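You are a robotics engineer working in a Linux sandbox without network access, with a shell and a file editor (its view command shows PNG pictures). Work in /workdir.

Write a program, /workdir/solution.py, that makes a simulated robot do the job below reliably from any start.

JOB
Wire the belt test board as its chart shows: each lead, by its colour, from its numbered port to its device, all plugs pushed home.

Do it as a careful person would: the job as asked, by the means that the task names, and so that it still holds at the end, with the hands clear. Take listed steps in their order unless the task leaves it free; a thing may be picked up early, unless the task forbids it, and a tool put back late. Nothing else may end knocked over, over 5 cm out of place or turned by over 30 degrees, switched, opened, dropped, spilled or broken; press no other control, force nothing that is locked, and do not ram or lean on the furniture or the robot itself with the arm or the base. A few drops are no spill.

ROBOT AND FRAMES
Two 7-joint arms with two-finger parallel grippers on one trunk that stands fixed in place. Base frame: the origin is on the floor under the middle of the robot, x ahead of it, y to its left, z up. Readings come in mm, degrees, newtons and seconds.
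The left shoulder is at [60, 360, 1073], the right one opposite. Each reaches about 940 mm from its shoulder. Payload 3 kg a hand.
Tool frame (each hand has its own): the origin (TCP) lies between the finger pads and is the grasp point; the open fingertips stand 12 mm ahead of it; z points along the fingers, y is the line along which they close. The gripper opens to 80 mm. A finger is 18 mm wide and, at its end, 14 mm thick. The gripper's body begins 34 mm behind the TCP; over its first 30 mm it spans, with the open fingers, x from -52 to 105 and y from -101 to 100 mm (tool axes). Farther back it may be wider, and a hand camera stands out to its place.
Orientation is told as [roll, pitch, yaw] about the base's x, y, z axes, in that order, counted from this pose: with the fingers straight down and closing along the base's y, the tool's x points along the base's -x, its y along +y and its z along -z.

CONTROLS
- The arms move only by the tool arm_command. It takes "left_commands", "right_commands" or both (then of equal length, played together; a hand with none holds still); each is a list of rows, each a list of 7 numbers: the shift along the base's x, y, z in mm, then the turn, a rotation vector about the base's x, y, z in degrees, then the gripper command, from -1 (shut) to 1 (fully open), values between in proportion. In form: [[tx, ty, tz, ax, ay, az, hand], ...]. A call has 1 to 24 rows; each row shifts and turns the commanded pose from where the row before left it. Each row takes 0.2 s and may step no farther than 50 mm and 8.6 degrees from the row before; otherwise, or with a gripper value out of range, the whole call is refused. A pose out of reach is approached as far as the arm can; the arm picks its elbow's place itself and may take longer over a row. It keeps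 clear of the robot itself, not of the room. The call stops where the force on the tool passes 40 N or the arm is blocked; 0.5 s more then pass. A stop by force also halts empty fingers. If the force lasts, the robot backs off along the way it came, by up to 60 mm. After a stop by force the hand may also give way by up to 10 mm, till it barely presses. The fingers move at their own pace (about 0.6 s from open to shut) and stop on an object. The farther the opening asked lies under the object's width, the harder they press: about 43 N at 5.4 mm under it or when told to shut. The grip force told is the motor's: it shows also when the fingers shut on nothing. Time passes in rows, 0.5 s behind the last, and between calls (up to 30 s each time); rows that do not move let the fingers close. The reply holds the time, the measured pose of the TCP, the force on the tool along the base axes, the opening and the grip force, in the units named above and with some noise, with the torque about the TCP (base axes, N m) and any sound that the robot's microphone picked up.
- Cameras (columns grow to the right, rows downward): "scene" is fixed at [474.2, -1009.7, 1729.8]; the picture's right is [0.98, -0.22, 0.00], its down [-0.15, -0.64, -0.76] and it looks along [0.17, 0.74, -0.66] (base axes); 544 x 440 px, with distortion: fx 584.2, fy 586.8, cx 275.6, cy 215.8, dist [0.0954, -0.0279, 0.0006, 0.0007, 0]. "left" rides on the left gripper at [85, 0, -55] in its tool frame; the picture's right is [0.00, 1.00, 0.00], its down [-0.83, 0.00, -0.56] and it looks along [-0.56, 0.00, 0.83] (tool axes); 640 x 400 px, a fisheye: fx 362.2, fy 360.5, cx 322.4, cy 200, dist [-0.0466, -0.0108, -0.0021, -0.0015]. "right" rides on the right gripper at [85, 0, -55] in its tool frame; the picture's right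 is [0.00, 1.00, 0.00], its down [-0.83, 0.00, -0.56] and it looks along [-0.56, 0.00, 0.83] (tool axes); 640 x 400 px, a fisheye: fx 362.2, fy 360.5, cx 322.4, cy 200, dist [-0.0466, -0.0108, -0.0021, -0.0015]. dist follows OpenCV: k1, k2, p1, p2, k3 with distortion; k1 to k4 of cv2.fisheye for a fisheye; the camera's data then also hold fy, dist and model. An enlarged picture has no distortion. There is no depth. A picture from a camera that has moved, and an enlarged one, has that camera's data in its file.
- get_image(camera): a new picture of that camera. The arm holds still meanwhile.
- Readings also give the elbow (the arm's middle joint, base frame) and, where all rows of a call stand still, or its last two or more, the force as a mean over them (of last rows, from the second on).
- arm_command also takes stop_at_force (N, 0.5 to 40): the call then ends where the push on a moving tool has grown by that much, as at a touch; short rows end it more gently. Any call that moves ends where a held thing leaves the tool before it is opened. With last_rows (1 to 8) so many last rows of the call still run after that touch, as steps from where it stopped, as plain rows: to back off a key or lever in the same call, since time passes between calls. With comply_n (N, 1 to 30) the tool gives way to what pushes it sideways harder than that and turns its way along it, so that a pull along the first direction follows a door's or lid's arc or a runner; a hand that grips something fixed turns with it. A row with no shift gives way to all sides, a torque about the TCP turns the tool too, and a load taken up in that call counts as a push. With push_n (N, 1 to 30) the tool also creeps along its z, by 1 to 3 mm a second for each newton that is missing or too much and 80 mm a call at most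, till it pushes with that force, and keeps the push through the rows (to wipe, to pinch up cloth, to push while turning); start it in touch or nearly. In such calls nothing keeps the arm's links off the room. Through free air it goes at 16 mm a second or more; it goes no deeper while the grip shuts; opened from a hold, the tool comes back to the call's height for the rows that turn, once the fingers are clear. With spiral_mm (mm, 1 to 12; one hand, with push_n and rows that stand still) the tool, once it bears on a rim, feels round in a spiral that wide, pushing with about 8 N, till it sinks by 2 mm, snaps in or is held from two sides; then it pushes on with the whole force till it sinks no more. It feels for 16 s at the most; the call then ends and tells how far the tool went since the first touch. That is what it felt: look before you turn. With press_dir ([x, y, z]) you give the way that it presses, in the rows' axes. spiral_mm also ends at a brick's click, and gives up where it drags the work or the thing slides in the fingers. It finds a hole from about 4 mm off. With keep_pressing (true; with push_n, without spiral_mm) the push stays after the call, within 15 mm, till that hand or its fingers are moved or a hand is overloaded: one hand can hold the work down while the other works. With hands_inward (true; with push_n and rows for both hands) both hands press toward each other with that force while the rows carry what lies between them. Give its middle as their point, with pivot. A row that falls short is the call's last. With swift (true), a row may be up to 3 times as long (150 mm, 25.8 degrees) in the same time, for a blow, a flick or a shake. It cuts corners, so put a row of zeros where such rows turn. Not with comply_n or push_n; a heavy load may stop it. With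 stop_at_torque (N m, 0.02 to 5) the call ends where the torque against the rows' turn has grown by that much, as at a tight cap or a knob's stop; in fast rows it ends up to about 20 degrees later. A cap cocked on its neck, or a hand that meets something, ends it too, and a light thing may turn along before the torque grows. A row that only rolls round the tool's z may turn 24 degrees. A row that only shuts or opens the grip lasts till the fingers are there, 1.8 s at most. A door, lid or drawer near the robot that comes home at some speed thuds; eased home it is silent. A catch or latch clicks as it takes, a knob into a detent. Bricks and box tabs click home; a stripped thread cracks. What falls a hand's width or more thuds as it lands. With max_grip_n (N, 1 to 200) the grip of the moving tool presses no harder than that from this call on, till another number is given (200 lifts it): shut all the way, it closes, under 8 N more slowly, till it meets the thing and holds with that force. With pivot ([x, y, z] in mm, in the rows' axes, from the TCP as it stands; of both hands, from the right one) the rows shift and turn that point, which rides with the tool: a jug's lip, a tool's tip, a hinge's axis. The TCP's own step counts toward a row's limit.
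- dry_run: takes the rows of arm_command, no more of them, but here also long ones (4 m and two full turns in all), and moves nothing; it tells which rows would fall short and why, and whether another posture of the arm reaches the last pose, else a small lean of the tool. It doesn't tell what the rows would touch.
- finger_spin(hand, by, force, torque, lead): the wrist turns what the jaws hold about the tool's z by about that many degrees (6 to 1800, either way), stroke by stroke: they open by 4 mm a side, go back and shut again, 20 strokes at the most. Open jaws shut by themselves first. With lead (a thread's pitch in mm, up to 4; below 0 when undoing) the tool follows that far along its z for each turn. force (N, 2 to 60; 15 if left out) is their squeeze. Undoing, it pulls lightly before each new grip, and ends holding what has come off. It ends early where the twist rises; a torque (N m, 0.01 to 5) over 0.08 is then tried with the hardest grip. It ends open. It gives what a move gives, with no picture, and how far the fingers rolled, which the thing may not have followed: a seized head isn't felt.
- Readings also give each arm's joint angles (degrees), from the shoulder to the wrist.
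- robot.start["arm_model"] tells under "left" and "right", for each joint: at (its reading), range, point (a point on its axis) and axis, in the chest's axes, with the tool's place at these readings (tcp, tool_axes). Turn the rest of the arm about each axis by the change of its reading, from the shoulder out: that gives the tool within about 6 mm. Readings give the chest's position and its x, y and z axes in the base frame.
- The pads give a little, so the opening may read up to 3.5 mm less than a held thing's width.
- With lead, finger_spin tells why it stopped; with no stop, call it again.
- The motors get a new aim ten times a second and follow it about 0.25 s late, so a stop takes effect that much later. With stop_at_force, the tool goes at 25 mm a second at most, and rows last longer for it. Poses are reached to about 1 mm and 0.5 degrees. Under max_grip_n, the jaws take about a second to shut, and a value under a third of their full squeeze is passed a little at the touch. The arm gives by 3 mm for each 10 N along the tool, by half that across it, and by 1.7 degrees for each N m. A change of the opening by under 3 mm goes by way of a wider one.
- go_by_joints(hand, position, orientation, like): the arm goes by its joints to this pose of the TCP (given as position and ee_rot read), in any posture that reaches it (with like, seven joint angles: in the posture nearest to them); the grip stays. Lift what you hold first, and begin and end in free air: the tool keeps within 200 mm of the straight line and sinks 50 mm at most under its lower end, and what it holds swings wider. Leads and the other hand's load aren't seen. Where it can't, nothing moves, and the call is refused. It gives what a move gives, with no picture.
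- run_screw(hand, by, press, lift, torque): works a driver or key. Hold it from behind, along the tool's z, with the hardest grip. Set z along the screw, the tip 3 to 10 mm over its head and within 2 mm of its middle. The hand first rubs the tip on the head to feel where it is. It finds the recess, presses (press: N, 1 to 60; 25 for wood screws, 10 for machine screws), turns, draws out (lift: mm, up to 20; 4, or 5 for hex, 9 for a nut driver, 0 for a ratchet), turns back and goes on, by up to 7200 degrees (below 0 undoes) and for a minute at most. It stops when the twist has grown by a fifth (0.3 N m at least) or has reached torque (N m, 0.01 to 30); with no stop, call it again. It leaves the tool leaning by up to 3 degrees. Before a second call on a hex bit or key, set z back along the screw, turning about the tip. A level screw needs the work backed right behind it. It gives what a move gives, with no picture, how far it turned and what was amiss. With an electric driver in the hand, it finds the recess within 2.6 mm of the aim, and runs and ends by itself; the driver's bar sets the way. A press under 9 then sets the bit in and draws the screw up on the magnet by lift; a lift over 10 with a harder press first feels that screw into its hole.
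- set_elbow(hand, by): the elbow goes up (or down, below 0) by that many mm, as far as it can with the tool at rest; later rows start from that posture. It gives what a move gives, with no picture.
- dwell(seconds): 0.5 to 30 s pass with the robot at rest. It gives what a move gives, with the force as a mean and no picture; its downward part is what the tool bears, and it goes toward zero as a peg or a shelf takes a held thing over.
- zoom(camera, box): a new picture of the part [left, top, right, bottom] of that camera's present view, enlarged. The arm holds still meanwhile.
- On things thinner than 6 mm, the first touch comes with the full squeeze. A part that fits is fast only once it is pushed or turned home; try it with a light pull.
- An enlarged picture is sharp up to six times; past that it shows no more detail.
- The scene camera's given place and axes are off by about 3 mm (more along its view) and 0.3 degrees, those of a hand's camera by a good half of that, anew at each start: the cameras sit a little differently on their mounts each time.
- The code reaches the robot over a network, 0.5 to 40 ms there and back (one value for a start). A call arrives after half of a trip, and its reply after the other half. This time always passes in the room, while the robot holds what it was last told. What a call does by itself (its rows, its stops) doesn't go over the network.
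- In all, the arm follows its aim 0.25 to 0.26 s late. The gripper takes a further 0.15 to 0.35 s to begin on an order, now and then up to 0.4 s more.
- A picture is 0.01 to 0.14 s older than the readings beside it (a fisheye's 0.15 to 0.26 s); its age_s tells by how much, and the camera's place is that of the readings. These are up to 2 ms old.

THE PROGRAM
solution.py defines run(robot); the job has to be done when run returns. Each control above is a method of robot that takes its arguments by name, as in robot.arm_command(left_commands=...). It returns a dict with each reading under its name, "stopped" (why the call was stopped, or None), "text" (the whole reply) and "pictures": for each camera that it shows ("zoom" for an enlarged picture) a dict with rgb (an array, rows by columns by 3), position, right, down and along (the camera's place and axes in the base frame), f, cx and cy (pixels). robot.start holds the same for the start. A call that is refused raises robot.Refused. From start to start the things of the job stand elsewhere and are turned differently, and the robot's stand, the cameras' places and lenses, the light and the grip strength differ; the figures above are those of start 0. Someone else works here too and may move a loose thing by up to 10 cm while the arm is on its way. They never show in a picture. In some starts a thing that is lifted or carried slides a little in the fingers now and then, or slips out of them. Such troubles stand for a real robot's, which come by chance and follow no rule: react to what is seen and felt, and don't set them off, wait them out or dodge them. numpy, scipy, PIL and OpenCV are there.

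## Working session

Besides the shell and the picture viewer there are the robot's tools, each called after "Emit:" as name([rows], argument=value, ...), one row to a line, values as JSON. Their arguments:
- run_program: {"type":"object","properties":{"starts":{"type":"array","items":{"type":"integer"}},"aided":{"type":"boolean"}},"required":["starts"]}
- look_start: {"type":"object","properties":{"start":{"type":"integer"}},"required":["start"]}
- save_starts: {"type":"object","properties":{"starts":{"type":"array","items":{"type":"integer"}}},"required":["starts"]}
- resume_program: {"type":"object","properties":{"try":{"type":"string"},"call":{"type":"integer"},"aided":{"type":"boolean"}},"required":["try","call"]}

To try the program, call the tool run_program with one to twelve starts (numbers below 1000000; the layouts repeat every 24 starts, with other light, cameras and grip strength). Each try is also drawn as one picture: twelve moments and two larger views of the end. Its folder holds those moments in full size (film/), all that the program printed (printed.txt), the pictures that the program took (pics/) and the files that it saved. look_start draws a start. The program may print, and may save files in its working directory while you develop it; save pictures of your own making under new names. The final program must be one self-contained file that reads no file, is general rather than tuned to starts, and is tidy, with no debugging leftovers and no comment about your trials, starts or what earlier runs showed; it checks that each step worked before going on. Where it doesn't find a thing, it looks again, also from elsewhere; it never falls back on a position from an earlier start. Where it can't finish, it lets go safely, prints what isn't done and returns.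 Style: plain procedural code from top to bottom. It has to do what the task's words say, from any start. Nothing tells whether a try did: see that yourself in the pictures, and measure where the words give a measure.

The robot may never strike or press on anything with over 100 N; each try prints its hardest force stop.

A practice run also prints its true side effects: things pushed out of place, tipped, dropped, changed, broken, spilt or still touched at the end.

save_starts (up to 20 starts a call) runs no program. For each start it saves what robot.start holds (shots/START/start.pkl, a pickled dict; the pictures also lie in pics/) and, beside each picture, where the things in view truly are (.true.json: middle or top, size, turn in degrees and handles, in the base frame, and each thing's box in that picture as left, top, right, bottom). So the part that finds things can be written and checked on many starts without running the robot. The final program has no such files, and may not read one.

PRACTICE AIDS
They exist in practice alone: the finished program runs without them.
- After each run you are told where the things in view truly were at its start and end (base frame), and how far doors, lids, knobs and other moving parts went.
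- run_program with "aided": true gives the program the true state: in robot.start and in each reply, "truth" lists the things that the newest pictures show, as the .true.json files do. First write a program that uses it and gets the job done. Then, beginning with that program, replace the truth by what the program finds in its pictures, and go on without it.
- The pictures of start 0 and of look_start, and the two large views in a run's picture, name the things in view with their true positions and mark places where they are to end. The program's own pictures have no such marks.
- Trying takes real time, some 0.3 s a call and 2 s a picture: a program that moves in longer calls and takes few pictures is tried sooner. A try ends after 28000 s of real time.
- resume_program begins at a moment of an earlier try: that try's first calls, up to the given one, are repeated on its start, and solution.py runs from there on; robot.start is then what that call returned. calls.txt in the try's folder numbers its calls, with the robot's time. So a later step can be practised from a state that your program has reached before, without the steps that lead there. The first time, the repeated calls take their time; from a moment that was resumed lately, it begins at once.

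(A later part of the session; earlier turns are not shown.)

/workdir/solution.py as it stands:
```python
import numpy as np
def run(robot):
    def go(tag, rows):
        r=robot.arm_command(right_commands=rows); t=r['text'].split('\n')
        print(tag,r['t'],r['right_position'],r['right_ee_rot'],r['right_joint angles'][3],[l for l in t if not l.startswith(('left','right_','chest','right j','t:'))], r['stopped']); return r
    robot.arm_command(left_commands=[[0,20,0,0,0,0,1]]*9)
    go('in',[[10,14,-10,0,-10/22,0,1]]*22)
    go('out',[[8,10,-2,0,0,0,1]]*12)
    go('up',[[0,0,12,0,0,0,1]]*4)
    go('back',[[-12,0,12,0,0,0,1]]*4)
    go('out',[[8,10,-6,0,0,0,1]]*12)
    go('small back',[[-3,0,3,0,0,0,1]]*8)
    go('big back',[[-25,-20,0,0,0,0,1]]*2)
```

View /workdir/v/a.png

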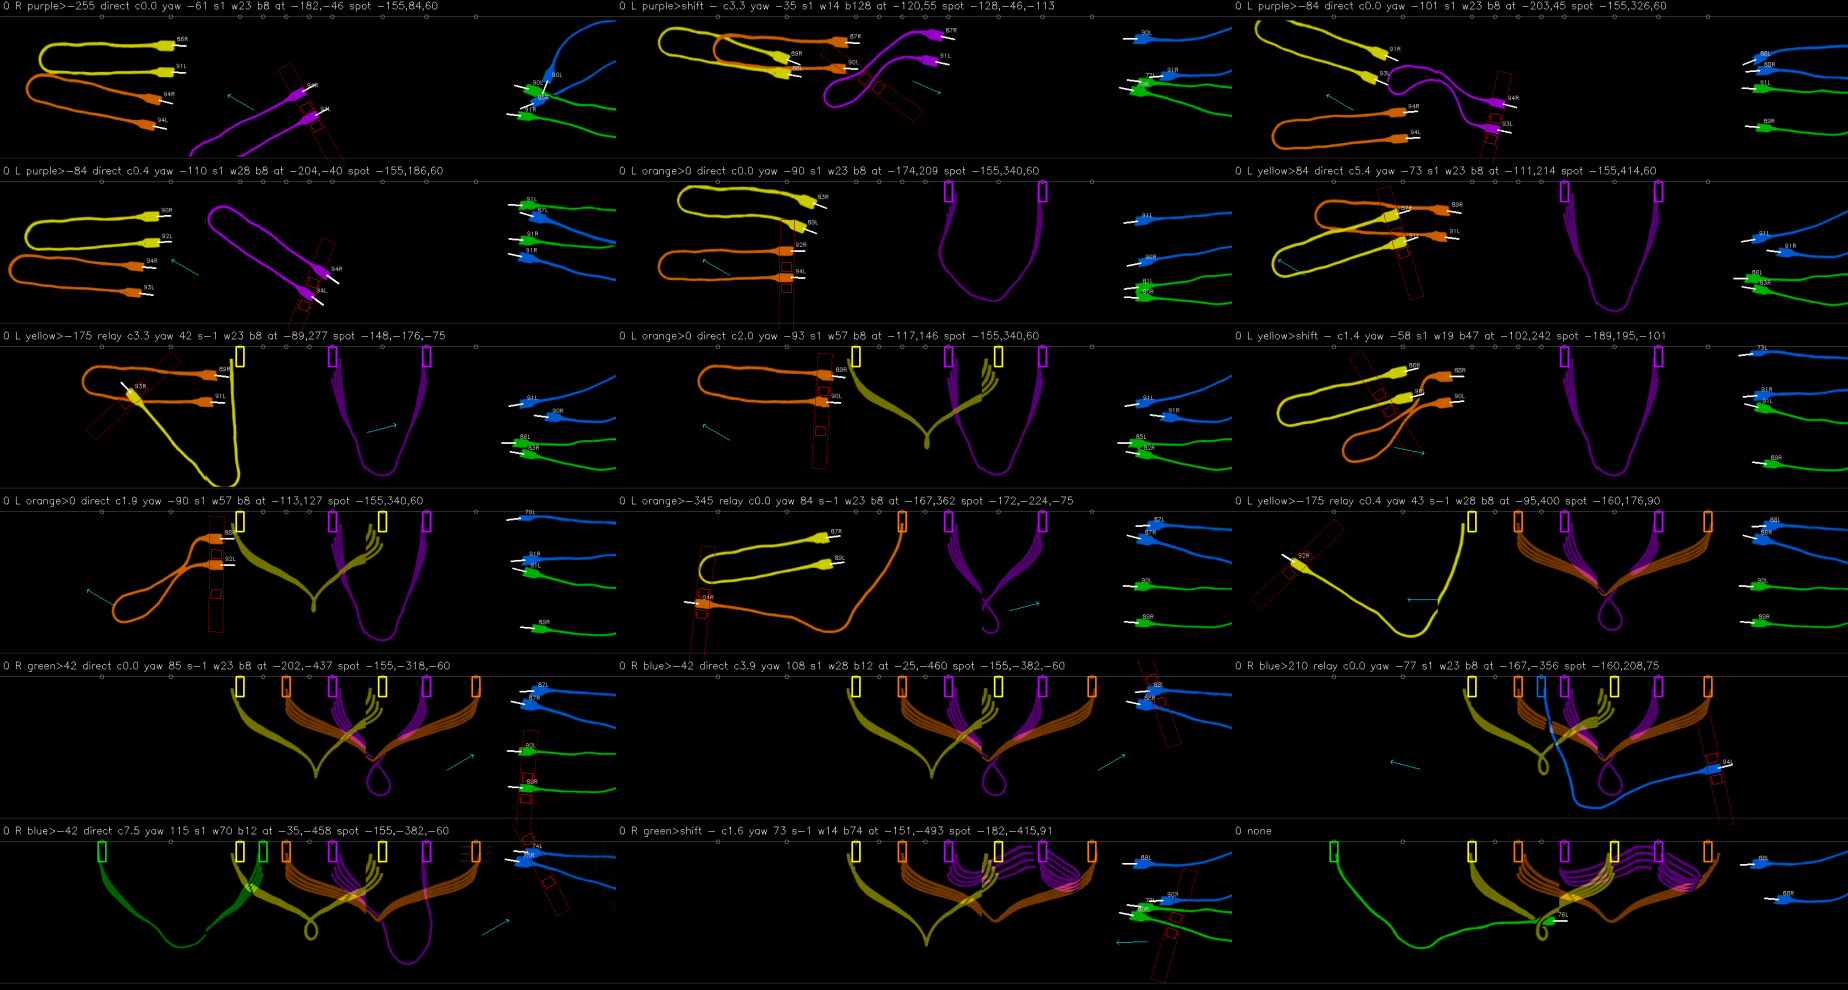

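```bash
cd /workdir; ls; wc -l src/*; cat mk.sh build.sh
```

```text
__pycache__
at.py
build.sh
dbg.py
dev.py
ex
exp.sh
lay.py
lg.py
m1.py
m2.py
m3.py
m4.py
m5.py
mk.sh
mont.py
ms.py
multi.py
pics
pl.py
runs
sheet.py
shots
sol.py
solution.py
src
src_v1
src_v2
src_v3
start0
t1.py
t2.py
t3.py
t4.py
t5.py
t6.py
t7.py
t8.py
t9.py
tchart.py
tfit.py
tr.py
v
  257 src/a_base.py
   66 src/b_board.py
  180 src/c_calib.py
  222 src/d_survey.py
  348 src/e_plan.py
  263 src/f_handle.py
   88 src/g_run.py
 1424 total
#!/bin/bash
# mk.sh [resume.pkl [step]]
cd /workdir; ./build.sh; (echo "import sys; sys.path.insert(0,'/workdir')"; cat sol.py; cat <<EOF


import dbg, pickle
_run = run
RESUME = "$1"
def run(robot):
    robot = dbg.Spy(robot)
    if not RESUME:
        return _run(robot)
    job = new_job(robot)
    state = pickle.load(open('/workdir/' + RESUME, 'rb'))[0]
    state.pop('reading', None)
    vars(job).update(state)
    ${2:-pass}
    try:
        wire(job)
    except GiveUp as e:
        print(e)
    for hand in HANDS:
        let_go(job, hand); park(job, hand)
    DEBUG("end", job.reading["t"])
EOF
) > solution.py
#!/bin/bash
cd /workdir; cat src/*.py > sol.py
```

```bash
cd /workdir; cat src/a_base*
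```

```text
"""Wires the belt test board as its chart shows.

The program finds the board, calibrates the hand cameras on its sockets and reads the chart.
From then on it works in the board frame: origin on the bench under the middle port, x into the
board, y to the left, z up. Lengths are in mm, angles in degrees.
"""
from itertools import product
from types import SimpleNamespace as Record

import cv2
import numpy as np
from scipy import ndimage, optimize
from scipy.spatial.transform import Rotation

HANDS = ("left", "right")
SIDE = {"left": 1, "right": -1}
OTHER = {"left": "right", "right": "left"}
SHOULDER = np.array([60.0, 360.0, 1073.0])
ARM_LENGTH = 706.0
WRIST_RANGE = (-195.0, 112.0)
SETTLE = 5

# The leads' colours, as hue and saturation.
SHADES = {"orange": (21, 0.76), "yellow": (51, 0.77), "green": (135, 0.58), "blue": (221, 0.69),
          "purple": (266, 0.50)}
COLOURS = tuple(SHADES)

# The board.
PORTS = 5
PORT_PITCH = 42.0
SOCKET_Z = 52.0
HOLE_RADIUS = 4.4
LABEL_Z = (12.5, 32.5)
FACE_STEP = 0.5
BOX_HEIGHT = 90.0
BENCH_DEPTH = 254
BENCH_SIDE = 600
HAND_ROOM = {1: 585.0, -1: 840.0}

# A plug, by distance from its middle toward its tip.
PLUG_RADIUS = 7.5
PLUG_TIP = 25.5
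PIN_LENGTH = 11.0
PLUG_OUTLINE = ((3.7, 7.5), (-21.5, 7.5), (-25.5, 4.9), (-25.6, 4.1), (-35.5, 3.0))
CABLE_RADIUS = 2.2
HALF_LEAD = 235.0
SEATED_X = PIN_LENGTH - PLUG_TIP

# Handling.
GRIP_BACK = 8.0
LEAN = 10.0
GRASP_Z = 14.0
LOOK_Z = 115.0
CARRY_Z = 88.0
TOW_X = -95.0
TOW_Z = 495.0
TOW_LEAN = 40.0
REST_X = -155.0
PUSH_FORCE = 20.0
HOME_WITHIN = 1.2
PULL_LANES = {-85.0: 100.0, -175.0: 30.0}
SURVEY_SHIFTS = (0.0, 70.0, -70.0, 130.0, -130.0)
RELAY_COST = 5.0
WORST_GRASP = 9.0
NO_WAY = 1000.0
MOST_TURNS = 45


from dbg import DEBUG


class GiveUp(Exception):
    """The job can't go on."""


# ---------------------------------------------------------------- geometry

def unit(v):
    return v / np.linalg.norm(v, axis=-1, keepdims=True)


def wrap(angle):
    return (angle + 180.0) % 360.0 - 180.0


def heading(yaw):
    """The level unit vector at that angle."""
    a = np.radians(yaw)
    return np.stack([np.cos(a), np.sin(a), np.zeros_like(a)], -1)


def direction(vectors):
    """The angle in which vectors point, seen from above."""
    return np.degrees(np.arctan2(vectors[..., 1], vectors[..., 0]))


def at_height(place, z):
    return np.array([place[0], place[1], z], float)


def turn_z(yaw):
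    return Rotation.from_euler("z", yaw, degrees=True).as_matrix()


def tool_axes(yaw, lean, roll=0.0):
    """The tool's axes as columns. The hand faces along yaw, leans back by lean and to its right by roll."""
    turn = Rotation.from_euler("yxz", [-lean, roll, yaw], degrees=True)
    return turn.as_matrix() @ np.diag([-1.0, 1.0, -1.0])


def project(pic, points):
    """Pixels of points in a hand camera's picture."""
    q = (np.asarray(points, float) - pic.position) @ pic.axes.T
    if pic.dist is None:
        scale = 1.0 / np.maximum(q[..., 2], 1e-3)
    else:
        r = np.hypot(q[..., 0], q[..., 1]) + 1e-9
        t = np.arctan2(r, q[..., 2])
        scale = t * np.polyval([*pic.dist[::-1], 1.0], np.minimum(t, 1.1) ** 2) / r
    return q[..., :2] * scale[..., None] * pic.focal + pic.centre


def rays(pic, pixels):
    """Unit lines of sight through pixels."""
    xy = (np.asarray(pixels, float) - pic.centre) / pic.focal
    r = np.linalg.norm(xy, axis=-1, keepdims=True) + 1e-9
    t = np.arctan(r)
    if pic.dist is not None:
        for _ in range(20):
            t = r / np.polyval([*pic.dist[::-1], 1.0], np.minimum(t, 1.1) ** 2)
    return np.concatenate([xy / r * np.sin(t), np.cos(t)], -1) @ pic.axes


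def sample(image, pixels):
    """The image's values at a 2D array of pixels; zero outside it."""
    uv = np.clip(pixels, -9999, 9999).astype(np.float32)
    return cv2.remap(image, uv[..., 0], uv[..., 1], cv2.INTER_LINEAR)


def face_points(ys, zs):
    """A grid of points on the board's front plane, a row for each z."""
    y, z = np.meshgrid(ys, zs)
    return np.stack([np.zeros_like(y), y, z], -1)


def likeness(a, b):
    """The correlation of two arrays."""
    a, b = a - a.mean(), b - b.mean()
    return float((a * b).sum() / (np.linalg.norm(a) * np.linalg.norm(b) + 1e-9))


# ---------------------------------------------------------------- arms and cameras

def new_job(robot):
    """All that the program knows. Until the board is found, its frame is the base frame."""
    return Record(robot=robot, reading=robot.start, origin=np.zeros(3), board_yaw=0.0, wiring=None,
                  grip={hand: 1.0 for hand in HANDS}, mount={hand: np.zeros(6) for hand in HANDS}, white={},
                  plugged={colour: [] for colour in COLOURS}, pulls={colour: 0 for colour in COLOURS},
                  bends={colour: 1 for colour in COLOURS}, misses=[], laid=[])


def to_board(job, point):
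    return (np.asarray(point, float) - job.origin) @ turn_z(job.board_yaw)


def bearing(job, hand, place):
    """The direction of a place from the hand's shoulder, and its level distance."""
    away = (place - to_board(job, SHOULDER * [1, SIDE[hand], 1]))[..., :2]
    return direction(away), np.linalg.norm(away, axis=-1)


def pose(job, hand):
    """The hand's place and its (yaw, lean, roll); the yaw is counted on past half a turn with the wrist."""
    place = to_board(job, job.reading[hand + "_position"])
    turn = Rotation.from_euler("xyz", job.reading[hand + "_ee_rot"], degrees=True)
    pitch, roll, yaw = turn.as_euler("yxz", degrees=True)
    wound = SIDE[hand] * job.reading[hand + "_joint angles"][6] + bearing(job, hand, place)[0]
    return place, np.array([wound + wrap(yaw - job.board_yaw - wound), -pitch, roll])


def force(job, hand):
    return np.array(job.reading[hand + "_force"]) @ turn_z(job.board_yaw)


def gap(job, hand):
    return job.reading[hand + "_finger_gap"]


def play(job, hand, steps, **options):
    """Plays steps (shift and turn, board axes). Returns whether they ran to their end."""
    to_base = turn_z(job.board_yaw)
    rows = [[*map(float, to_base @ s[:3]), *map(float, to_base @ s[3:]), job.grip[hand]]
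            for s in np.asarray(steps, float)]
    for first in range(0, len(rows), 24):
        aim = job.reading[hand + "_position"] + np.sum(rows[first:first + 24], 0)[:3]
        job.reading = job.robot.arm_command(**{hand + "_commands": rows[first:first + 24]}, **options)
        if job.reading["stopped"] or np.linalg.norm(job.reading[hand + "_position"] - aim) > 25:
            DEBUG("short", short=job.reading)
            return False
    return True


def steps_through(job, hand, waypoints, step):
    """Steps from the hand's pose through waypoints (place, yaw, lean and perhaps roll)."""
    place, angles = pose(job, hand)
    steps = []
    for target, *attitude in waypoints:
        shift, turn = target - place, np.array([*attitude, 0.0][:3]) - angles
        count = int(max(1, np.ceil(np.linalg.norm(shift) / step),
                        np.ceil(np.abs(turn).sum() / min(8.0, 3.0 + step / 7))))
        for i in range(count):
            change = tool_axes(*(angles + turn * (i + 1) / count)) @ tool_axes(*(angles + turn * i / count)).T
            steps.append([*(shift / count), *Rotation.from_matrix(change).as_rotvec(degrees=True)])
        place, angles = place + shift, angles + turn
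    return steps


def move(job, hand, waypoints, step=45.0, rest=0, **options):
    """Goes through waypoints, then stands still for rest rows. Returns whether it got there."""
    ran = play(job, hand, steps_through(job, hand, waypoints, step) + [np.zeros(6)] * rest, **options)
    return ran and np.linalg.norm(pose(job, hand)[0] - waypoints[-1][0]) < 12


def trim(job, hand, place, yaw, lean, roll=0.0, within=0.35):
    """Takes out what a move has left of its error."""
    for _ in range(4):
        now, angles = pose(job, hand)
        if np.linalg.norm(place - now) < within and np.abs(angles - [yaw, lean, roll]).max() < 0.35:
            break
        if not move(job, hand, [(place, yaw, lean, roll)], step=10.0):
            return False
    return True


def placed(job, shot, mount):
    """A picture from the robot with its camera in the board frame, corrected by mount."""
    axes = np.array([shot["right"], shot["down"], shot["along"]], float) @ turn_z(job.board_yaw)
    return Record(rgb=shot["rgb"], grey=shot.get("grey"), position=to_board(job, shot["position"]) + mount[:3] @ axes,
                  axes=Rotation.from_rotvec(mount[3:], degrees=True).as_matrix() @ axes,
                  focal=np.array([shot["f"], shot.get("fy", shot["f"])]),
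                  centre=np.array([shot["cx"], shot["cy"]]),
                  dist=shot["dist"] if shot.get("model") == "fisheye" else None)


def shoot(job, hand, box=None):
    """A new picture as the robot gives it, enlarged if a box is named."""
    if box is None:
        shot = job.robot.get_image(camera=hand)["pictures"][hand]
    else:
        shot = job.robot.zoom(camera=hand, box=[int(b) for b in box])["pictures"]["zoom"]
    return dict(shot, hand=hand, grey=shot["rgb"].astype(np.float32).mean(-1))


def look(job, hand, box=None):
    return placed(job, shoot(job, hand, box), job.mount[hand])
```

```bash
cd /workdir; cat src/b_board.py src/c_calib.py
```

```text
# ---------------------------------------------------------------- finding the board

def dark_spots(grey):
    """Middles of small, round, solid dark spots."""
    smooth = cv2.GaussianBlur(grey, (0, 0), 0.8)
    around = cv2.morphologyEx(smooth, cv2.MORPH_CLOSE, np.ones((21, 21), np.uint8))
    count, labels, stats, middles = cv2.connectedComponentsWithStats((smooth < 0.62 * around).astype(np.uint8))
    width, height, area = stats[:, 2], stats[:, 3], stats[:, 4]
    good = (area >= 8) & (area < 420) & (area > 0.6 * width * height)
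    good &= np.maximum(width, height) < 2.5 * np.minimum(width, height)
    return middles[good]


def find_ports(pic):
    """The middle port's place and the board's yaw, from the row of holes over number labels."""
    spots = dark_spots(pic.grey)
    lines = rays(pic, spots)
    level = lines / np.maximum(-lines[:, 2:], 1e-3)
    offsets = (PORTS // 2 - np.arange(PORTS)) * PORT_PITCH
    grid = face_points(np.arange(-100.0, 101), np.arange(-42.0, 14))
    aside = np.abs(grid[..., 1, None] - offsets).min(-1)
    height = grid[..., 2] + SOCKET_Z
    pattern = 0.5 * ((aside < 10) & (height > LABEL_Z[0]) & (height < LABEL_Z[1]))
    pattern -= np.hypot(aside, grid[..., 2]) < HOLE_RADIUS
    best, best_score = None, 0.45
    for first in level:
        for last in level:
            span = first - last
            if span[1] <= 1.5 * abs(span[0]):
                continue
            drop = np.ptp(offsets) / np.linalg.norm(span)
            if not 40 < drop < 450:
                continue
            middle = pic.position + drop * (first + last) / 2
            holes = project(pic, middle + offsets[:, None] * unit(span))
            if np.linalg.norm(holes[:, None] - spots, axis=-1).min(1).max() > 2.0:
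                continue
            yaw = np.degrees(np.arctan2(-span[0], span[1]))
            score = likeness(pattern, sample(pic.grey, project(pic, middle + grid @ turn_z(yaw).T)))
            if score > best_score:
                best, best_score = (middle, yaw), score
    return best


def locate_board(job):
    """Looks for the junction box from one place after another and takes up the board frame."""
    for hand, place, lean in (("left", (600, 30, 950), 25), ("right", (600, -30, 950), 25),
                              ("left", (600, 160, 980), 25), ("right", (600, -160, 980), 25),
                              ("left", (520, 60, 1020), 20), ("right", (520, -60, 1020), 20)):
        move(job, hand, [(np.array(place, float), 0.0, lean)], rest=2)
        found = find_ports(look(job, hand))
        if found:
            job.origin, job.board_yaw = found[0] - [0, 0, SOCKET_Z], found[1]
            return hand
        park(job, hand)
    raise GiveUp("the junction box wasn't found")


def park(job, hand):
    """Takes the hand up and out of the other one's way."""
    rest = to_board(job, [480.0, 380.0 * SIDE[hand], 1000.0])
    place, (yaw, lean, _) = pose(job, hand)
    if np.linalg.norm(place - rest) > 30:
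        move(job, hand, [(at_height(place, max(place[2], rest[2] - 110)), yaw, lean), (rest, 0.0, 0.0)])


# ---------------------------------------------------------------- sockets and calibration

def find_holes(pic, ys, zs):
    """Socket holes in a part of the board's front plane, as (y, z, pixels to the mm)."""
    pixels = project(pic, face_points(ys, zs))
    face = np.log(sample(pic.grey, pixels) + 6.0)
    r = np.hypot(*np.mgrid[-14:15, -14:15]) * FACE_STEP
    ring = np.exp(-((r - HOLE_RADIUS - 0.7) / 0.7) ** 2)
    disc = np.exp(-((r - HOLE_RADIUS + 1.3) / 0.9) ** 2)
    score = cv2.filter2D(face, -1, ring / ring.sum() - disc / disc.sum())
    sharpness = np.minimum(*(np.linalg.norm(np.gradient(pixels, axis=a), axis=-1) for a in (0, 1))) / FACE_STEP
    peaks = (score == ndimage.maximum_filter(score, 31)) & (score > 0.15) & (sharpness > 0.6)
    peaks &= ((pixels > 12) & (pixels < np.array(pic.grey.shape[::-1]) - 12)).all(-1)
    holes = []
    for i, j in np.argwhere(peaks[14:-14, 14:-14]) + 14:
        patch = face[i - 14:i + 15, j - 14:j + 15][r < HOLE_RADIUS + 1.2]
        if likeness(patch, patch[::-1]) > 0.8:
            dy, dz = (FACE_STEP * (a - c) / (2 * (a - 2 * b + c))
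                      for a, b, c in (score[i, j - 1:j + 2], score[i - 1:i + 2, j]))
            holes.append((ys[j] + dy, zs[i] + dz, sharpness[i, j]))
    return holes


def adjust(job, shots):
    """Fits the board frame, the sockets and the cameras' mounts to all holes seen in the shots."""
    seen = []
    for index, shot in enumerate(shots):
        pic = placed(job, shot, job.mount[shot["hand"]])
        for y, z, sharpness in find_holes(pic, np.arange(-480.0, 480, FACE_STEP),
                                          SOCKET_Z + np.arange(-14.0, 14, FACE_STEP)):
            seen.append((y, index, project(pic, [0.0, y, z]), sharpness))
    seen.sort(key=lambda sight: sight[0])
    if len(seen) < 4 * PORTS:
        raise GiveUp("the sockets weren't seen well enough")
    which = np.cumsum(np.diff([sight[0] for sight in seen], prepend=seen[0][0]) > 6)
    guess = ndimage.median([sight[0] for sight in seen], which, np.unique(which))
    ports = np.round(guess / PORT_PITCH) * PORT_PITCH
    is_port = (np.abs(guess) < PORTS / 2 * PORT_PITCH) & (np.abs(guess - ports) < 6)

    def misses(x):
        ys = np.where(is_port, ports, guess + x[16:])
        points = face_points(ys, [SOCKET_Z])[0] @ turn_z(x[15]).T + x[12:15]
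        pics = [placed(job, shot, x[:6] if shot["hand"] == "left" else x[6:12]) for shot in shots]
        pixels = [project(pics[index], points[k]) - pixel for (_, index, pixel, _), k in zip(seen, which)]
        return np.concatenate([np.ravel(pixels) / 0.35, x[:12] / np.tile(np.repeat([1.5, 0.2], 3), 2), x[12:] / 30])

    x = optimize.least_squares(misses, np.zeros(16 + len(guess)), loss="soft_l1", f_scale=2.0).x
    job.mount = {"left": x[:6], "right": x[6:12]}
    job.origin = job.origin + turn_z(job.board_yaw) @ x[12:15]
    job.board_yaw += x[15]
    job.sockets = []
    for k, y in enumerate(np.where(is_port, ports, guess + x[16:])):
        sights = sorted((sight for sight, own in zip(seen, which) if own == k), key=lambda sight: -sight[3])
        grid = face_points(y - np.arange(-44.0, 44), np.arange(LABEL_Z[1] + 2, LABEL_Z[0] - 2, -1))
        pics = [placed(job, shots[sight[1]], job.mount[shots[sight[1]]["hand"]]) for sight in sights[:2]]
        job.sockets.append(Record(y=y, is_port=is_port[k], labels=[sample(p.grey, project(p, grid)) for p in pics]))


def bench_colour(pic):
    """The colour in which the camera shows the bare bench."""
    x, y = np.meshgrid(np.arange(-150.0, -30, 3), pic.position[1] + np.arange(-90.0, 90, 3))
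    colour = np.median(sample(pic.rgb, project(pic, np.stack([x, y, 0 * x], -1))), axis=(0, 1))
    return (colour / colour.mean()).astype(np.float32)


def hue_masks(pic, white):
    """For each lead colour, how well the pixels show it, from 0 to 1."""
    hue, saturation, value = cv2.split(cv2.cvtColor(pic.rgb.astype(np.float32) / white, cv2.COLOR_RGB2HSV))
    lit = np.clip((value - 10) / 8, 0, 1)
    return {colour: lit * np.clip((17 - np.abs(wrap(hue - own))) / 4, 0, 1)
            * np.clip((saturation / full - 0.35) / 0.4, 0, 1) for colour, (own, full) in SHADES.items()}


# ---------------------------------------------------------------- the chart

def colour_bars(mask):
    """The left and right ends of the longest level bars in a mask."""
    _, labels, stats, _ = cv2.connectedComponentsWithStats((mask > 0.5).astype(np.uint8))
    bars = []
    for label in 1 + np.argsort(-stats[1:, 2])[:3]:
        rows, columns = np.nonzero(labels == label)
        if np.ptp(columns) > 50:
            line = np.polyfit(columns, rows, 1)
            if abs(line[0]) < 0.6 and np.ptp(rows - np.polyval(line, columns)) < np.ptp(columns) / 4:
                bars.append(np.array([[x, np.polyval(line, x)] for x in (columns.min(), columns.max())]))
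    return bars


def lettering(cell):
    """The part of a chart's cell that its lettering fills, without the frame."""
    ink = (cell < 0.72 * np.percentile(cell, 80)).astype(np.uint8)
    _, _, stats, middles = cv2.connectedComponentsWithStats(ink)
    left, top, width, height, area = stats.T
    letters = (height > 0.22 * len(cell)) & (height < 0.68 * len(cell)) & (area > 0.22 * width * height)
    letters &= (width > 3) & (np.abs(middles[:, 1] - len(cell) / 2) < 0.15 * len(cell))
    if not letters.any():
        return None
    return cell[top[letters].min() - 2:(top + height)[letters].max() + 2,
                max(left[letters].min() - 2, 0):(left + width)[letters].max() + 2]


def chart_rows(pic, white):
    """For each colour, the lettering to the left and to the right of its bar on the chart."""
    upright = Record(rgb=pic.rgb[::-1, ::-1])
    grey = np.ascontiguousarray(pic.grey[::-1, ::-1])
    masks = hue_masks(upright, white)
    layout = np.array([[x, 60.0 * row] for row in range(len(COLOURS)) for x in (0.0, 240.0)])
    for bars in product(*(colour_bars(masks[colour]) for colour in COLOURS)):
        order = np.argsort([bar[:, 1].mean() for bar in bars])
        ends = np.concatenate([bars[k] for k in order])
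        warp = cv2.findHomography(layout, ends)[0]
        if warp is None or np.abs(cv2.perspectiveTransform(layout[None], warp)[0] - ends).max() > 4:
            continue
        rows = {}
        for row, k in enumerate(order):
            cells = [np.stack(np.meshgrid(np.arange(*span), 60.0 * row + np.arange(-28, 28)), -1)
                     for span in ((-64.0, -8), (246.0, 398))]
            rows[COLOURS[k]] = [lettering(sample(grey, cv2.perspectiveTransform(cell, warp))) for cell in cells]
        return rows
    return None


def label_match(text, socket):
    """How well lettering from the chart fits the label under a socket."""
    best = 0.0
    if text is None:
        return best
    for height, stretch in product(range(11, 19), np.geomspace(0.8, 1.25, 9)):
        width = int(round(height * stretch * text.shape[1] / text.shape[0]))
        scaled = cv2.resize(text, (width, height), interpolation=cv2.INTER_AREA)
        for label in socket.labels:
            first = (label.shape[1] - width) // 2 - 3
            if first >= 0:
                fits = cv2.matchTemplate(label[:, first:first + width + 6], scaled, cv2.TM_CCOEFF_NORMED)
                best = max(best, fits.max())
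    return best


def match_chart(job, rows):
    """Each colour's port and device, or None where the labels don't clearly answer to the chart.

    One hidden entry in a column is the socket that the others leave over."""
    wiring = {colour: [] for colour in COLOURS}
    for column, is_port in enumerate((True, False)):
        sockets = [socket for socket in job.sockets if socket.is_port == is_port]
        if len(sockets) < len(COLOURS):
            return None
        scores = np.array([[label_match(rows[colour][column], socket) for socket in sockets] for colour in COLOURS])
        order = optimize.linear_sum_assignment(-scores)[1]
        clear = scores[range(len(COLOURS)), order] >= np.maximum(scores.max(1), 0.6)
        if clear.sum() < len(COLOURS) - (len(sockets) == len(COLOURS)):
            return None
        for colour, k in zip(COLOURS, order):
            wiring[colour].append(sockets[k].y)
        DEBUG("chart scores", scores.max(1).round(2), np.sort(scores, 1)[:, -2].round(2))
    return wiring


def study_board(job):
    """Calibrates on the sockets and reads the chart, from further places while anything is unclear."""
    shots, charts = [], []
    for shift, rise in ((0, 0), (-50, 25), (60, 50)):
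        for hand in HANDS:
            side = SIDE[hand]
            park(job, OTHER[hand])
            for x, y, z, yaw, lean in ((-95, 280, 160, 0, 28), (-100, 330, 115, -15, 15), (-85, 200, 115, -35, 10),
                                       (-85, 130, 115, 35, 10), (-80, 40, 115, 0, 20), (-140, 70, 190, 0, 20)):
                move(job, hand, [(np.array([x, side * (y + shift), z + rise], float), side * yaw, lean)], rest=SETTLE)
                shots.append(shoot(job, hand))
            job.white[hand] = bench_colour(placed(job, shots[-1], job.mount[hand]))
            move(job, hand, [(np.array([-95.0, side * (30 + 1.6 * shift), 370 + 1.5 * rise]), 0.0, 28.0)], rest=2)
            charts.append(chart_rows(look(job, hand, (120, 0, 520, 400)), job.white[hand]))
        adjust(job, shots)
        for rows in filter(None, charts):
            job.wiring = match_chart(job, rows)
            if job.wiring:
                return
    raise GiveUp("the chart couldn't be matched to the board's labels")
```

```bash
cd /workdir; cat src/d_survey.py
```

```text
# ---------------------------------------------------------------- seeing the leads

# The bench in front of the board is mapped on a grid of points 1 mm apart.
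MAP = np.mgrid[-BENCH_DEPTH:0, -BENCH_SIDE:BENCH_SIDE, 0:1][..., 0].transpose(1, 2, 0).astype(float)


def cell(points):
    """The map's row and column at points; beyond the map, those of its rim."""
    return (np.clip(np.rint(points[..., 0] + BENCH_DEPTH), 0, BENCH_DEPTH - 1).astype(int),
            np.clip(np.rint(points[..., 1] + BENCH_SIDE), 0, 2 * BENCH_SIDE - 1).astype(int))


def spread(places, yaws, ahead, aside):
    """For each place and yaw, the points that lie so far ahead of it and to its left."""
    yaws = np.asarray(yaws, float)[..., None]
    return (np.asarray(places)[..., None, :] + heading(yaws) * np.asarray(ahead)[..., None]
            + heading(yaws + 90) * np.asarray(aside)[..., None])


def patch(ahead, aside):
    """All pairs of the two ranges, as two flat arrays."""
    return [grid.ravel() for grid in np.meshgrid(ahead, aside)]


def plug_radius(along):
    return np.interp(along, *np.transpose(PLUG_OUTLINE[::-1]))


def seated_plugs(job):
    """The colour and socket of each plug that is in, from left to right."""
    return sorted(((colour, y) for colour in COLOURS for y in job.plugged[colour]), key=lambda plug: -plug[1])


def open_sockets(job, colour):
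    return [y for y in job.wiring[colour] if y not in job.plugged[colour]]


def paint(job, masks, hand, pic, part):
    """Brings a part of the leads' maps up to date from a picture.

    Near the board a finished lead hangs in the air; it is marked wherever it may be."""
    points = MAP[part]
    heights = np.clip(0.5 * (points[:, :1] + 150), 0, 45) * [0, 0, 1]
    pixels = [project(pic, points + [0, 0, 6.0] + share * heights) for share in (0, 0.33, 0.66, 1)]
    in_view = ((pixels[0] > 2) & (pixels[0] < np.array(pic.grey.shape[::-1]) - 3)).all(-1)
    for colour, mask in hue_masks(pic, job.white[hand]).items():
        for y in job.plugged[colour]:
            ends = face_points([y - 10, y + 10], SOCKET_Z + np.array([-10.0, 10])).reshape(-1, 3)
            outline = project(pic, np.concatenate([ends, ends - [48, 0, 0]])).astype(np.int32)
            cv2.fillConvexPoly(mask, cv2.convexHull(outline), 0)
        shown = np.max([ndimage.map_coordinates(mask, at.T[::-1], order=1)
                        for at in (pixels[:1] if open_sockets(job, colour) else pixels)], 0)
        masks[colour][part] = np.where(in_view, shown, masks[colour][part])
        masks[colour][-6:] = 0


def all_but(masks, colour):
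    return np.max([masks[other] for other in COLOURS if other != colour], 0)


def find_plugs(masks, colour, count):
    """Up to count loose plugs of a colour, the clearest first."""
    own, others = cv2.GaussianBlur(masks[colour], (0, 0), 0.8), all_but(masks, colour)
    along, aside = patch(np.arange(-38.0, 12, 1.5), np.arange(-12.0, 12.1, 1.5))
    depth = np.minimum(plug_radius(along) + 0.5 - np.abs(aside), PLUG_OUTLINE[0][0] + 1.0 - along)
    weight = np.clip(depth / 2.5, -1, 1) * (depth > -6)
    along, aside, weight = along[weight != 0], aside[weight != 0], weight[weight != 0]

    def best_fit(place, yaws, shifts):
        places = spread(place, yaws, *shifts)
        at = cell(places[:, :, None, :2] + spread(np.zeros(3), yaws, along, aside)[:, None, :, :2])
        scores = (2 * own[at] - 1 + 1.4 * others[at] * (weight > 0)) @ weight / np.abs(weight).sum()
        k, j = np.unravel_index(scores.argmax(), scores.shape)
        return Record(colour=colour, place=places[k, j], yaw=yaws[k], score=scores[k, j])

    thickness = cv2.distanceTransform((own > 0.5).astype(np.uint8), cv2.DIST_L2, 5)
    found = []
    while thickness.max() > 4.2 and len(found) < 10:
        row, column = np.unravel_index(thickness.argmax(), thickness.shape)
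        cv2.circle(thickness, (int(column), int(row)), 14, 0, -1)
        rough = best_fit(MAP[row, column], np.arange(-180.0, 180, 8), patch(np.arange(-2.0, 21, 2), [-2.0, 0, 2]))
        found.append(best_fit(rough.place, rough.yaw + np.arange(-9.0, 10, 1.5),
                              patch(np.arange(-2.0, 3), np.arange(-2.1, 2.2, 0.7))))
    plugs = []
    for plug in sorted(found, key=lambda plug: -plug.score):
        body = plug.place - 9 * heading(plug.yaw)
        if plug.score > 0.6 and all(np.linalg.norm(body - (p.place - 9 * heading(p.yaw))) > 12 for p in plugs):
            plugs.append(plug)
    return plugs[:count]


def joined(mask):
    """A lead's map in black and white, with the places joined where it leaves the map and comes back."""
    own = (mask > 0.4).astype(np.uint8)
    for rim in (own[0], own[:, 0], own[:, -1]):
        rim[:] = np.maximum.accumulate(rim) & np.maximum.accumulate(rim[::-1])[::-1]
    return own


def times_covered(mask):
    """How many times other things lie across a lead."""
    areas = cv2.connectedComponentsWithStats(cv2.dilate(joined(mask), np.ones((2, 2), np.uint8)))[2][1:, 4]
    return max(int((areas > 50).sum()) - 1, 0)


def cable_distance(masks, colour, start):
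    """A map of the distance along a lead from start; it bridges places where something covers the lead."""
    own = joined(masks[colour])
    covered = (all_but(masks, colour) > 0.2) & (cv2.dilate(own, np.ones((31, 31), np.uint8)) > 0)
    way = cv2.dilate(own | covered, np.ones((5, 5), np.uint8))
    rows, columns = np.nonzero(own)
    reached, steps = np.zeros_like(own), np.zeros(own.shape, np.uint16)
    if len(rows):
        nearest = np.argmin(np.hypot(rows - cell(start)[0], columns - cell(start)[1]))
        reached[rows[nearest], columns[nearest]] = 1
    shapes = [cv2.getStructuringElement(shape, (3, 3)) for shape in (cv2.MORPH_CROSS, cv2.MORPH_RECT)]
    for step in range(int(2 * HALF_LEAD) + 40):
        steps += reached
        reached = cv2.dilate(reached, shapes[step % 2]) & way
    return np.where((steps > 0) & (masks[colour] > 0.4), steps.max() - steps.astype(float), np.inf)


def loose_plugs(job, masks, colour):
    """A lead's plugs that are still to be plugged in.

    Each comes with the distances along its cable, the hinge in the middle of the lead and the side to which
    the lead bends there."""
    count = len(open_sockets(job, colour))
    plugs = find_plugs(masks, colour, count) if count else []
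    for plug in plugs:
        plug.distance = cable_distance(masks, colour, plug.place)
        off_middle = np.abs(plug.distance - HALF_LEAD)
        plug.hinge = MAP[off_middle <= off_middle.min() + 8].mean(0)
        ends = [other.place for other in plugs if other is not plug] or [MAP[masks[colour] > 0.4].mean(0)]
        plug.side = 1 if np.cross(plug.hinge - plug.place, ends[0] - plug.hinge)[2] < 0 else -1
    return plugs


def plug_depth(pic, pixels, middle, axis):
    """How deep each pixel's line of sight cuts into a plug's coloured part; below zero it passes by."""
    along = np.unique([*np.arange(-35.5, 3.7, 2.0), *np.transpose(PLUG_OUTLINE)[0]])
    lines, offset = rays(pic, pixels), pic.position - middle
    reach = (along - offset @ axis) / (lines @ axis)[:, None]
    off_axis = offset + reach[..., None] * lines[:, None] - along[:, None] * axis
    return (plug_radius(along) - np.linalg.norm(off_axis, axis=-1)).max(1)


def fit_plug(job, hand, colour, pic, expected, yaw, doubt):
    """The middle and axis of a plug in a close picture, or None.

    doubt tells how far it may be off the expected pose: in x, y, z, pitch and yaw."""
    mask = cv2.GaussianBlur(hue_masks(pic, job.white[hand])[colour], (0, 0), 2.0)
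    pixels = np.stack(patch(np.arange(120, mask.shape[1] - 120, 6), np.arange(3, mask.shape[0], 6)), -1)
    shown = mask[pixels[:, 1], pixels[:, 0]]

    def plug(x):
        return expected + x[:3], tool_axes(yaw + x[4], x[3]) @ [-1.0, 0, 0]

    def before_cable(x):
        middle, axis = plug(x)
        tail, front = project(pic, [middle + (PLUG_OUTLINE[-1][0] + 3) * axis, middle])
        return (pixels - tail) @ (front - tail) > 0

    def misses(x, softness, near):
        fill = 0.5 + 0.5 * np.tanh(plug_depth(pic, pixels[near], *plug(x)) / softness)
        return np.concatenate([fill - shown[near], x / doubt])

    x = np.zeros(5)
    for softness, band in ((1.5, 9.0), (0.7, 3.0), (0.35, 1.5)):
        near = (np.abs(plug_depth(pic, pixels, *plug(x))) < band) & before_cable(x)
        x = optimize.least_squares(misses, x, args=(softness, near), loss="soft_l1", f_scale=0.3,
                                   xtol=1e-3, ftol=1e-4).x
    depth = plug_depth(pic, pixels, *plug(x))
    inside, outside = shown[depth > 0.7], shown[(depth < -0.7) & (depth > -2.5) & before_cable(x)]
    contrast = inside.mean() - outside.mean() if len(inside) and len(outside) else 0.0
    DEBUG("fit", x.round(2), round(contrast, 2), held=(pic, pixels, depth))
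    return plug(x) if contrast > 0.6 else None


def held_plug(job, hand, colour):
    """The middle and axis of the plug that the hand holds toward the board, or None."""
    place, (yaw, _, roll) = pose(job, hand)
    expected = place + tool_axes(yaw, 0.0, roll) @ [4 - GRIP_BACK, 0, GRASP_Z - PLUG_RADIUS]
    return fit_plug(job, hand, colour, look(job, hand, (215, 190, 425, 400)), expected, yaw, [12, 2, 6, 2, 3])


def short_of_home(job, colour, socket):
    """How far a plug stands out of its socket, seen from close by; None if it isn't in it."""
    hand = server(job, socket)
    park(job, OTHER[hand])
    home = np.array([SEATED_X, socket, SOCKET_Z])
    grip_width(job, hand, 80)
    travel(job, hand, np.array([-45.0, socket, LOOK_Z + 10]), 0.0, rest=SETTLE)
    plug = fit_plug(job, hand, colour, look(job, hand, (240, 110, 400, 270)), home, 0.0, [6, 0.2, 0.02, 3, 3])
    DEBUG("inspect", colour, round(socket), plug and round(home[0] - plug[0][0], 2), truth=(job, colour, socket))
    return home[0] - plug[0][0] if plug and home[0] - plug[0][0] < PIN_LENGTH - 2 else None


def survey(job, first, shift):
    """Maps the leads from above and strikes off plugs that have come out of their sockets.

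    The first hand looks at the middle and at its side, the other at its own."""
    park(job, OTHER[first])
    views = []
    for hand, aside in ((first, 0.0), (first, 290.0), (OTHER[first], 290.0)):
        aside = SIDE[hand] * aside + shift
        travel(job, hand, np.array([-180.0, aside, 250]), 0.0, -3.0, rest=2)
        views.append((hand, aside, look(job, hand)))
    for colour, socket in seated_plugs(job):
        hand, _, pic = min(views, key=lambda view: abs(view[1] - socket))
        body = project(pic, spread([SEATED_X, socket, SOCKET_Z], 0.0, *patch(range(-18, -3, 2), range(-3, 4, 2))))
        shown = hue_masks(Record(rgb=sample(pic.rgb, body[None])), job.white[hand])[colour].mean()
        DEBUG("seated", colour, round(socket), round(shown, 2), truth=(job, colour, socket))
        if shown < 0.5 and short_of_home(job, colour, socket) is None:
            job.plugged[colour].remove(socket)
    masks = {colour: np.zeros(MAP.shape[:2], np.float32) for colour in COLOURS}
    nearest = np.argmin([np.abs(MAP[..., 1] - aside) for _, aside, _ in views], 0)
    for k, (hand, _, pic) in enumerate(views):
        paint(job, masks, hand, pic, nearest == k)
    return masks
```

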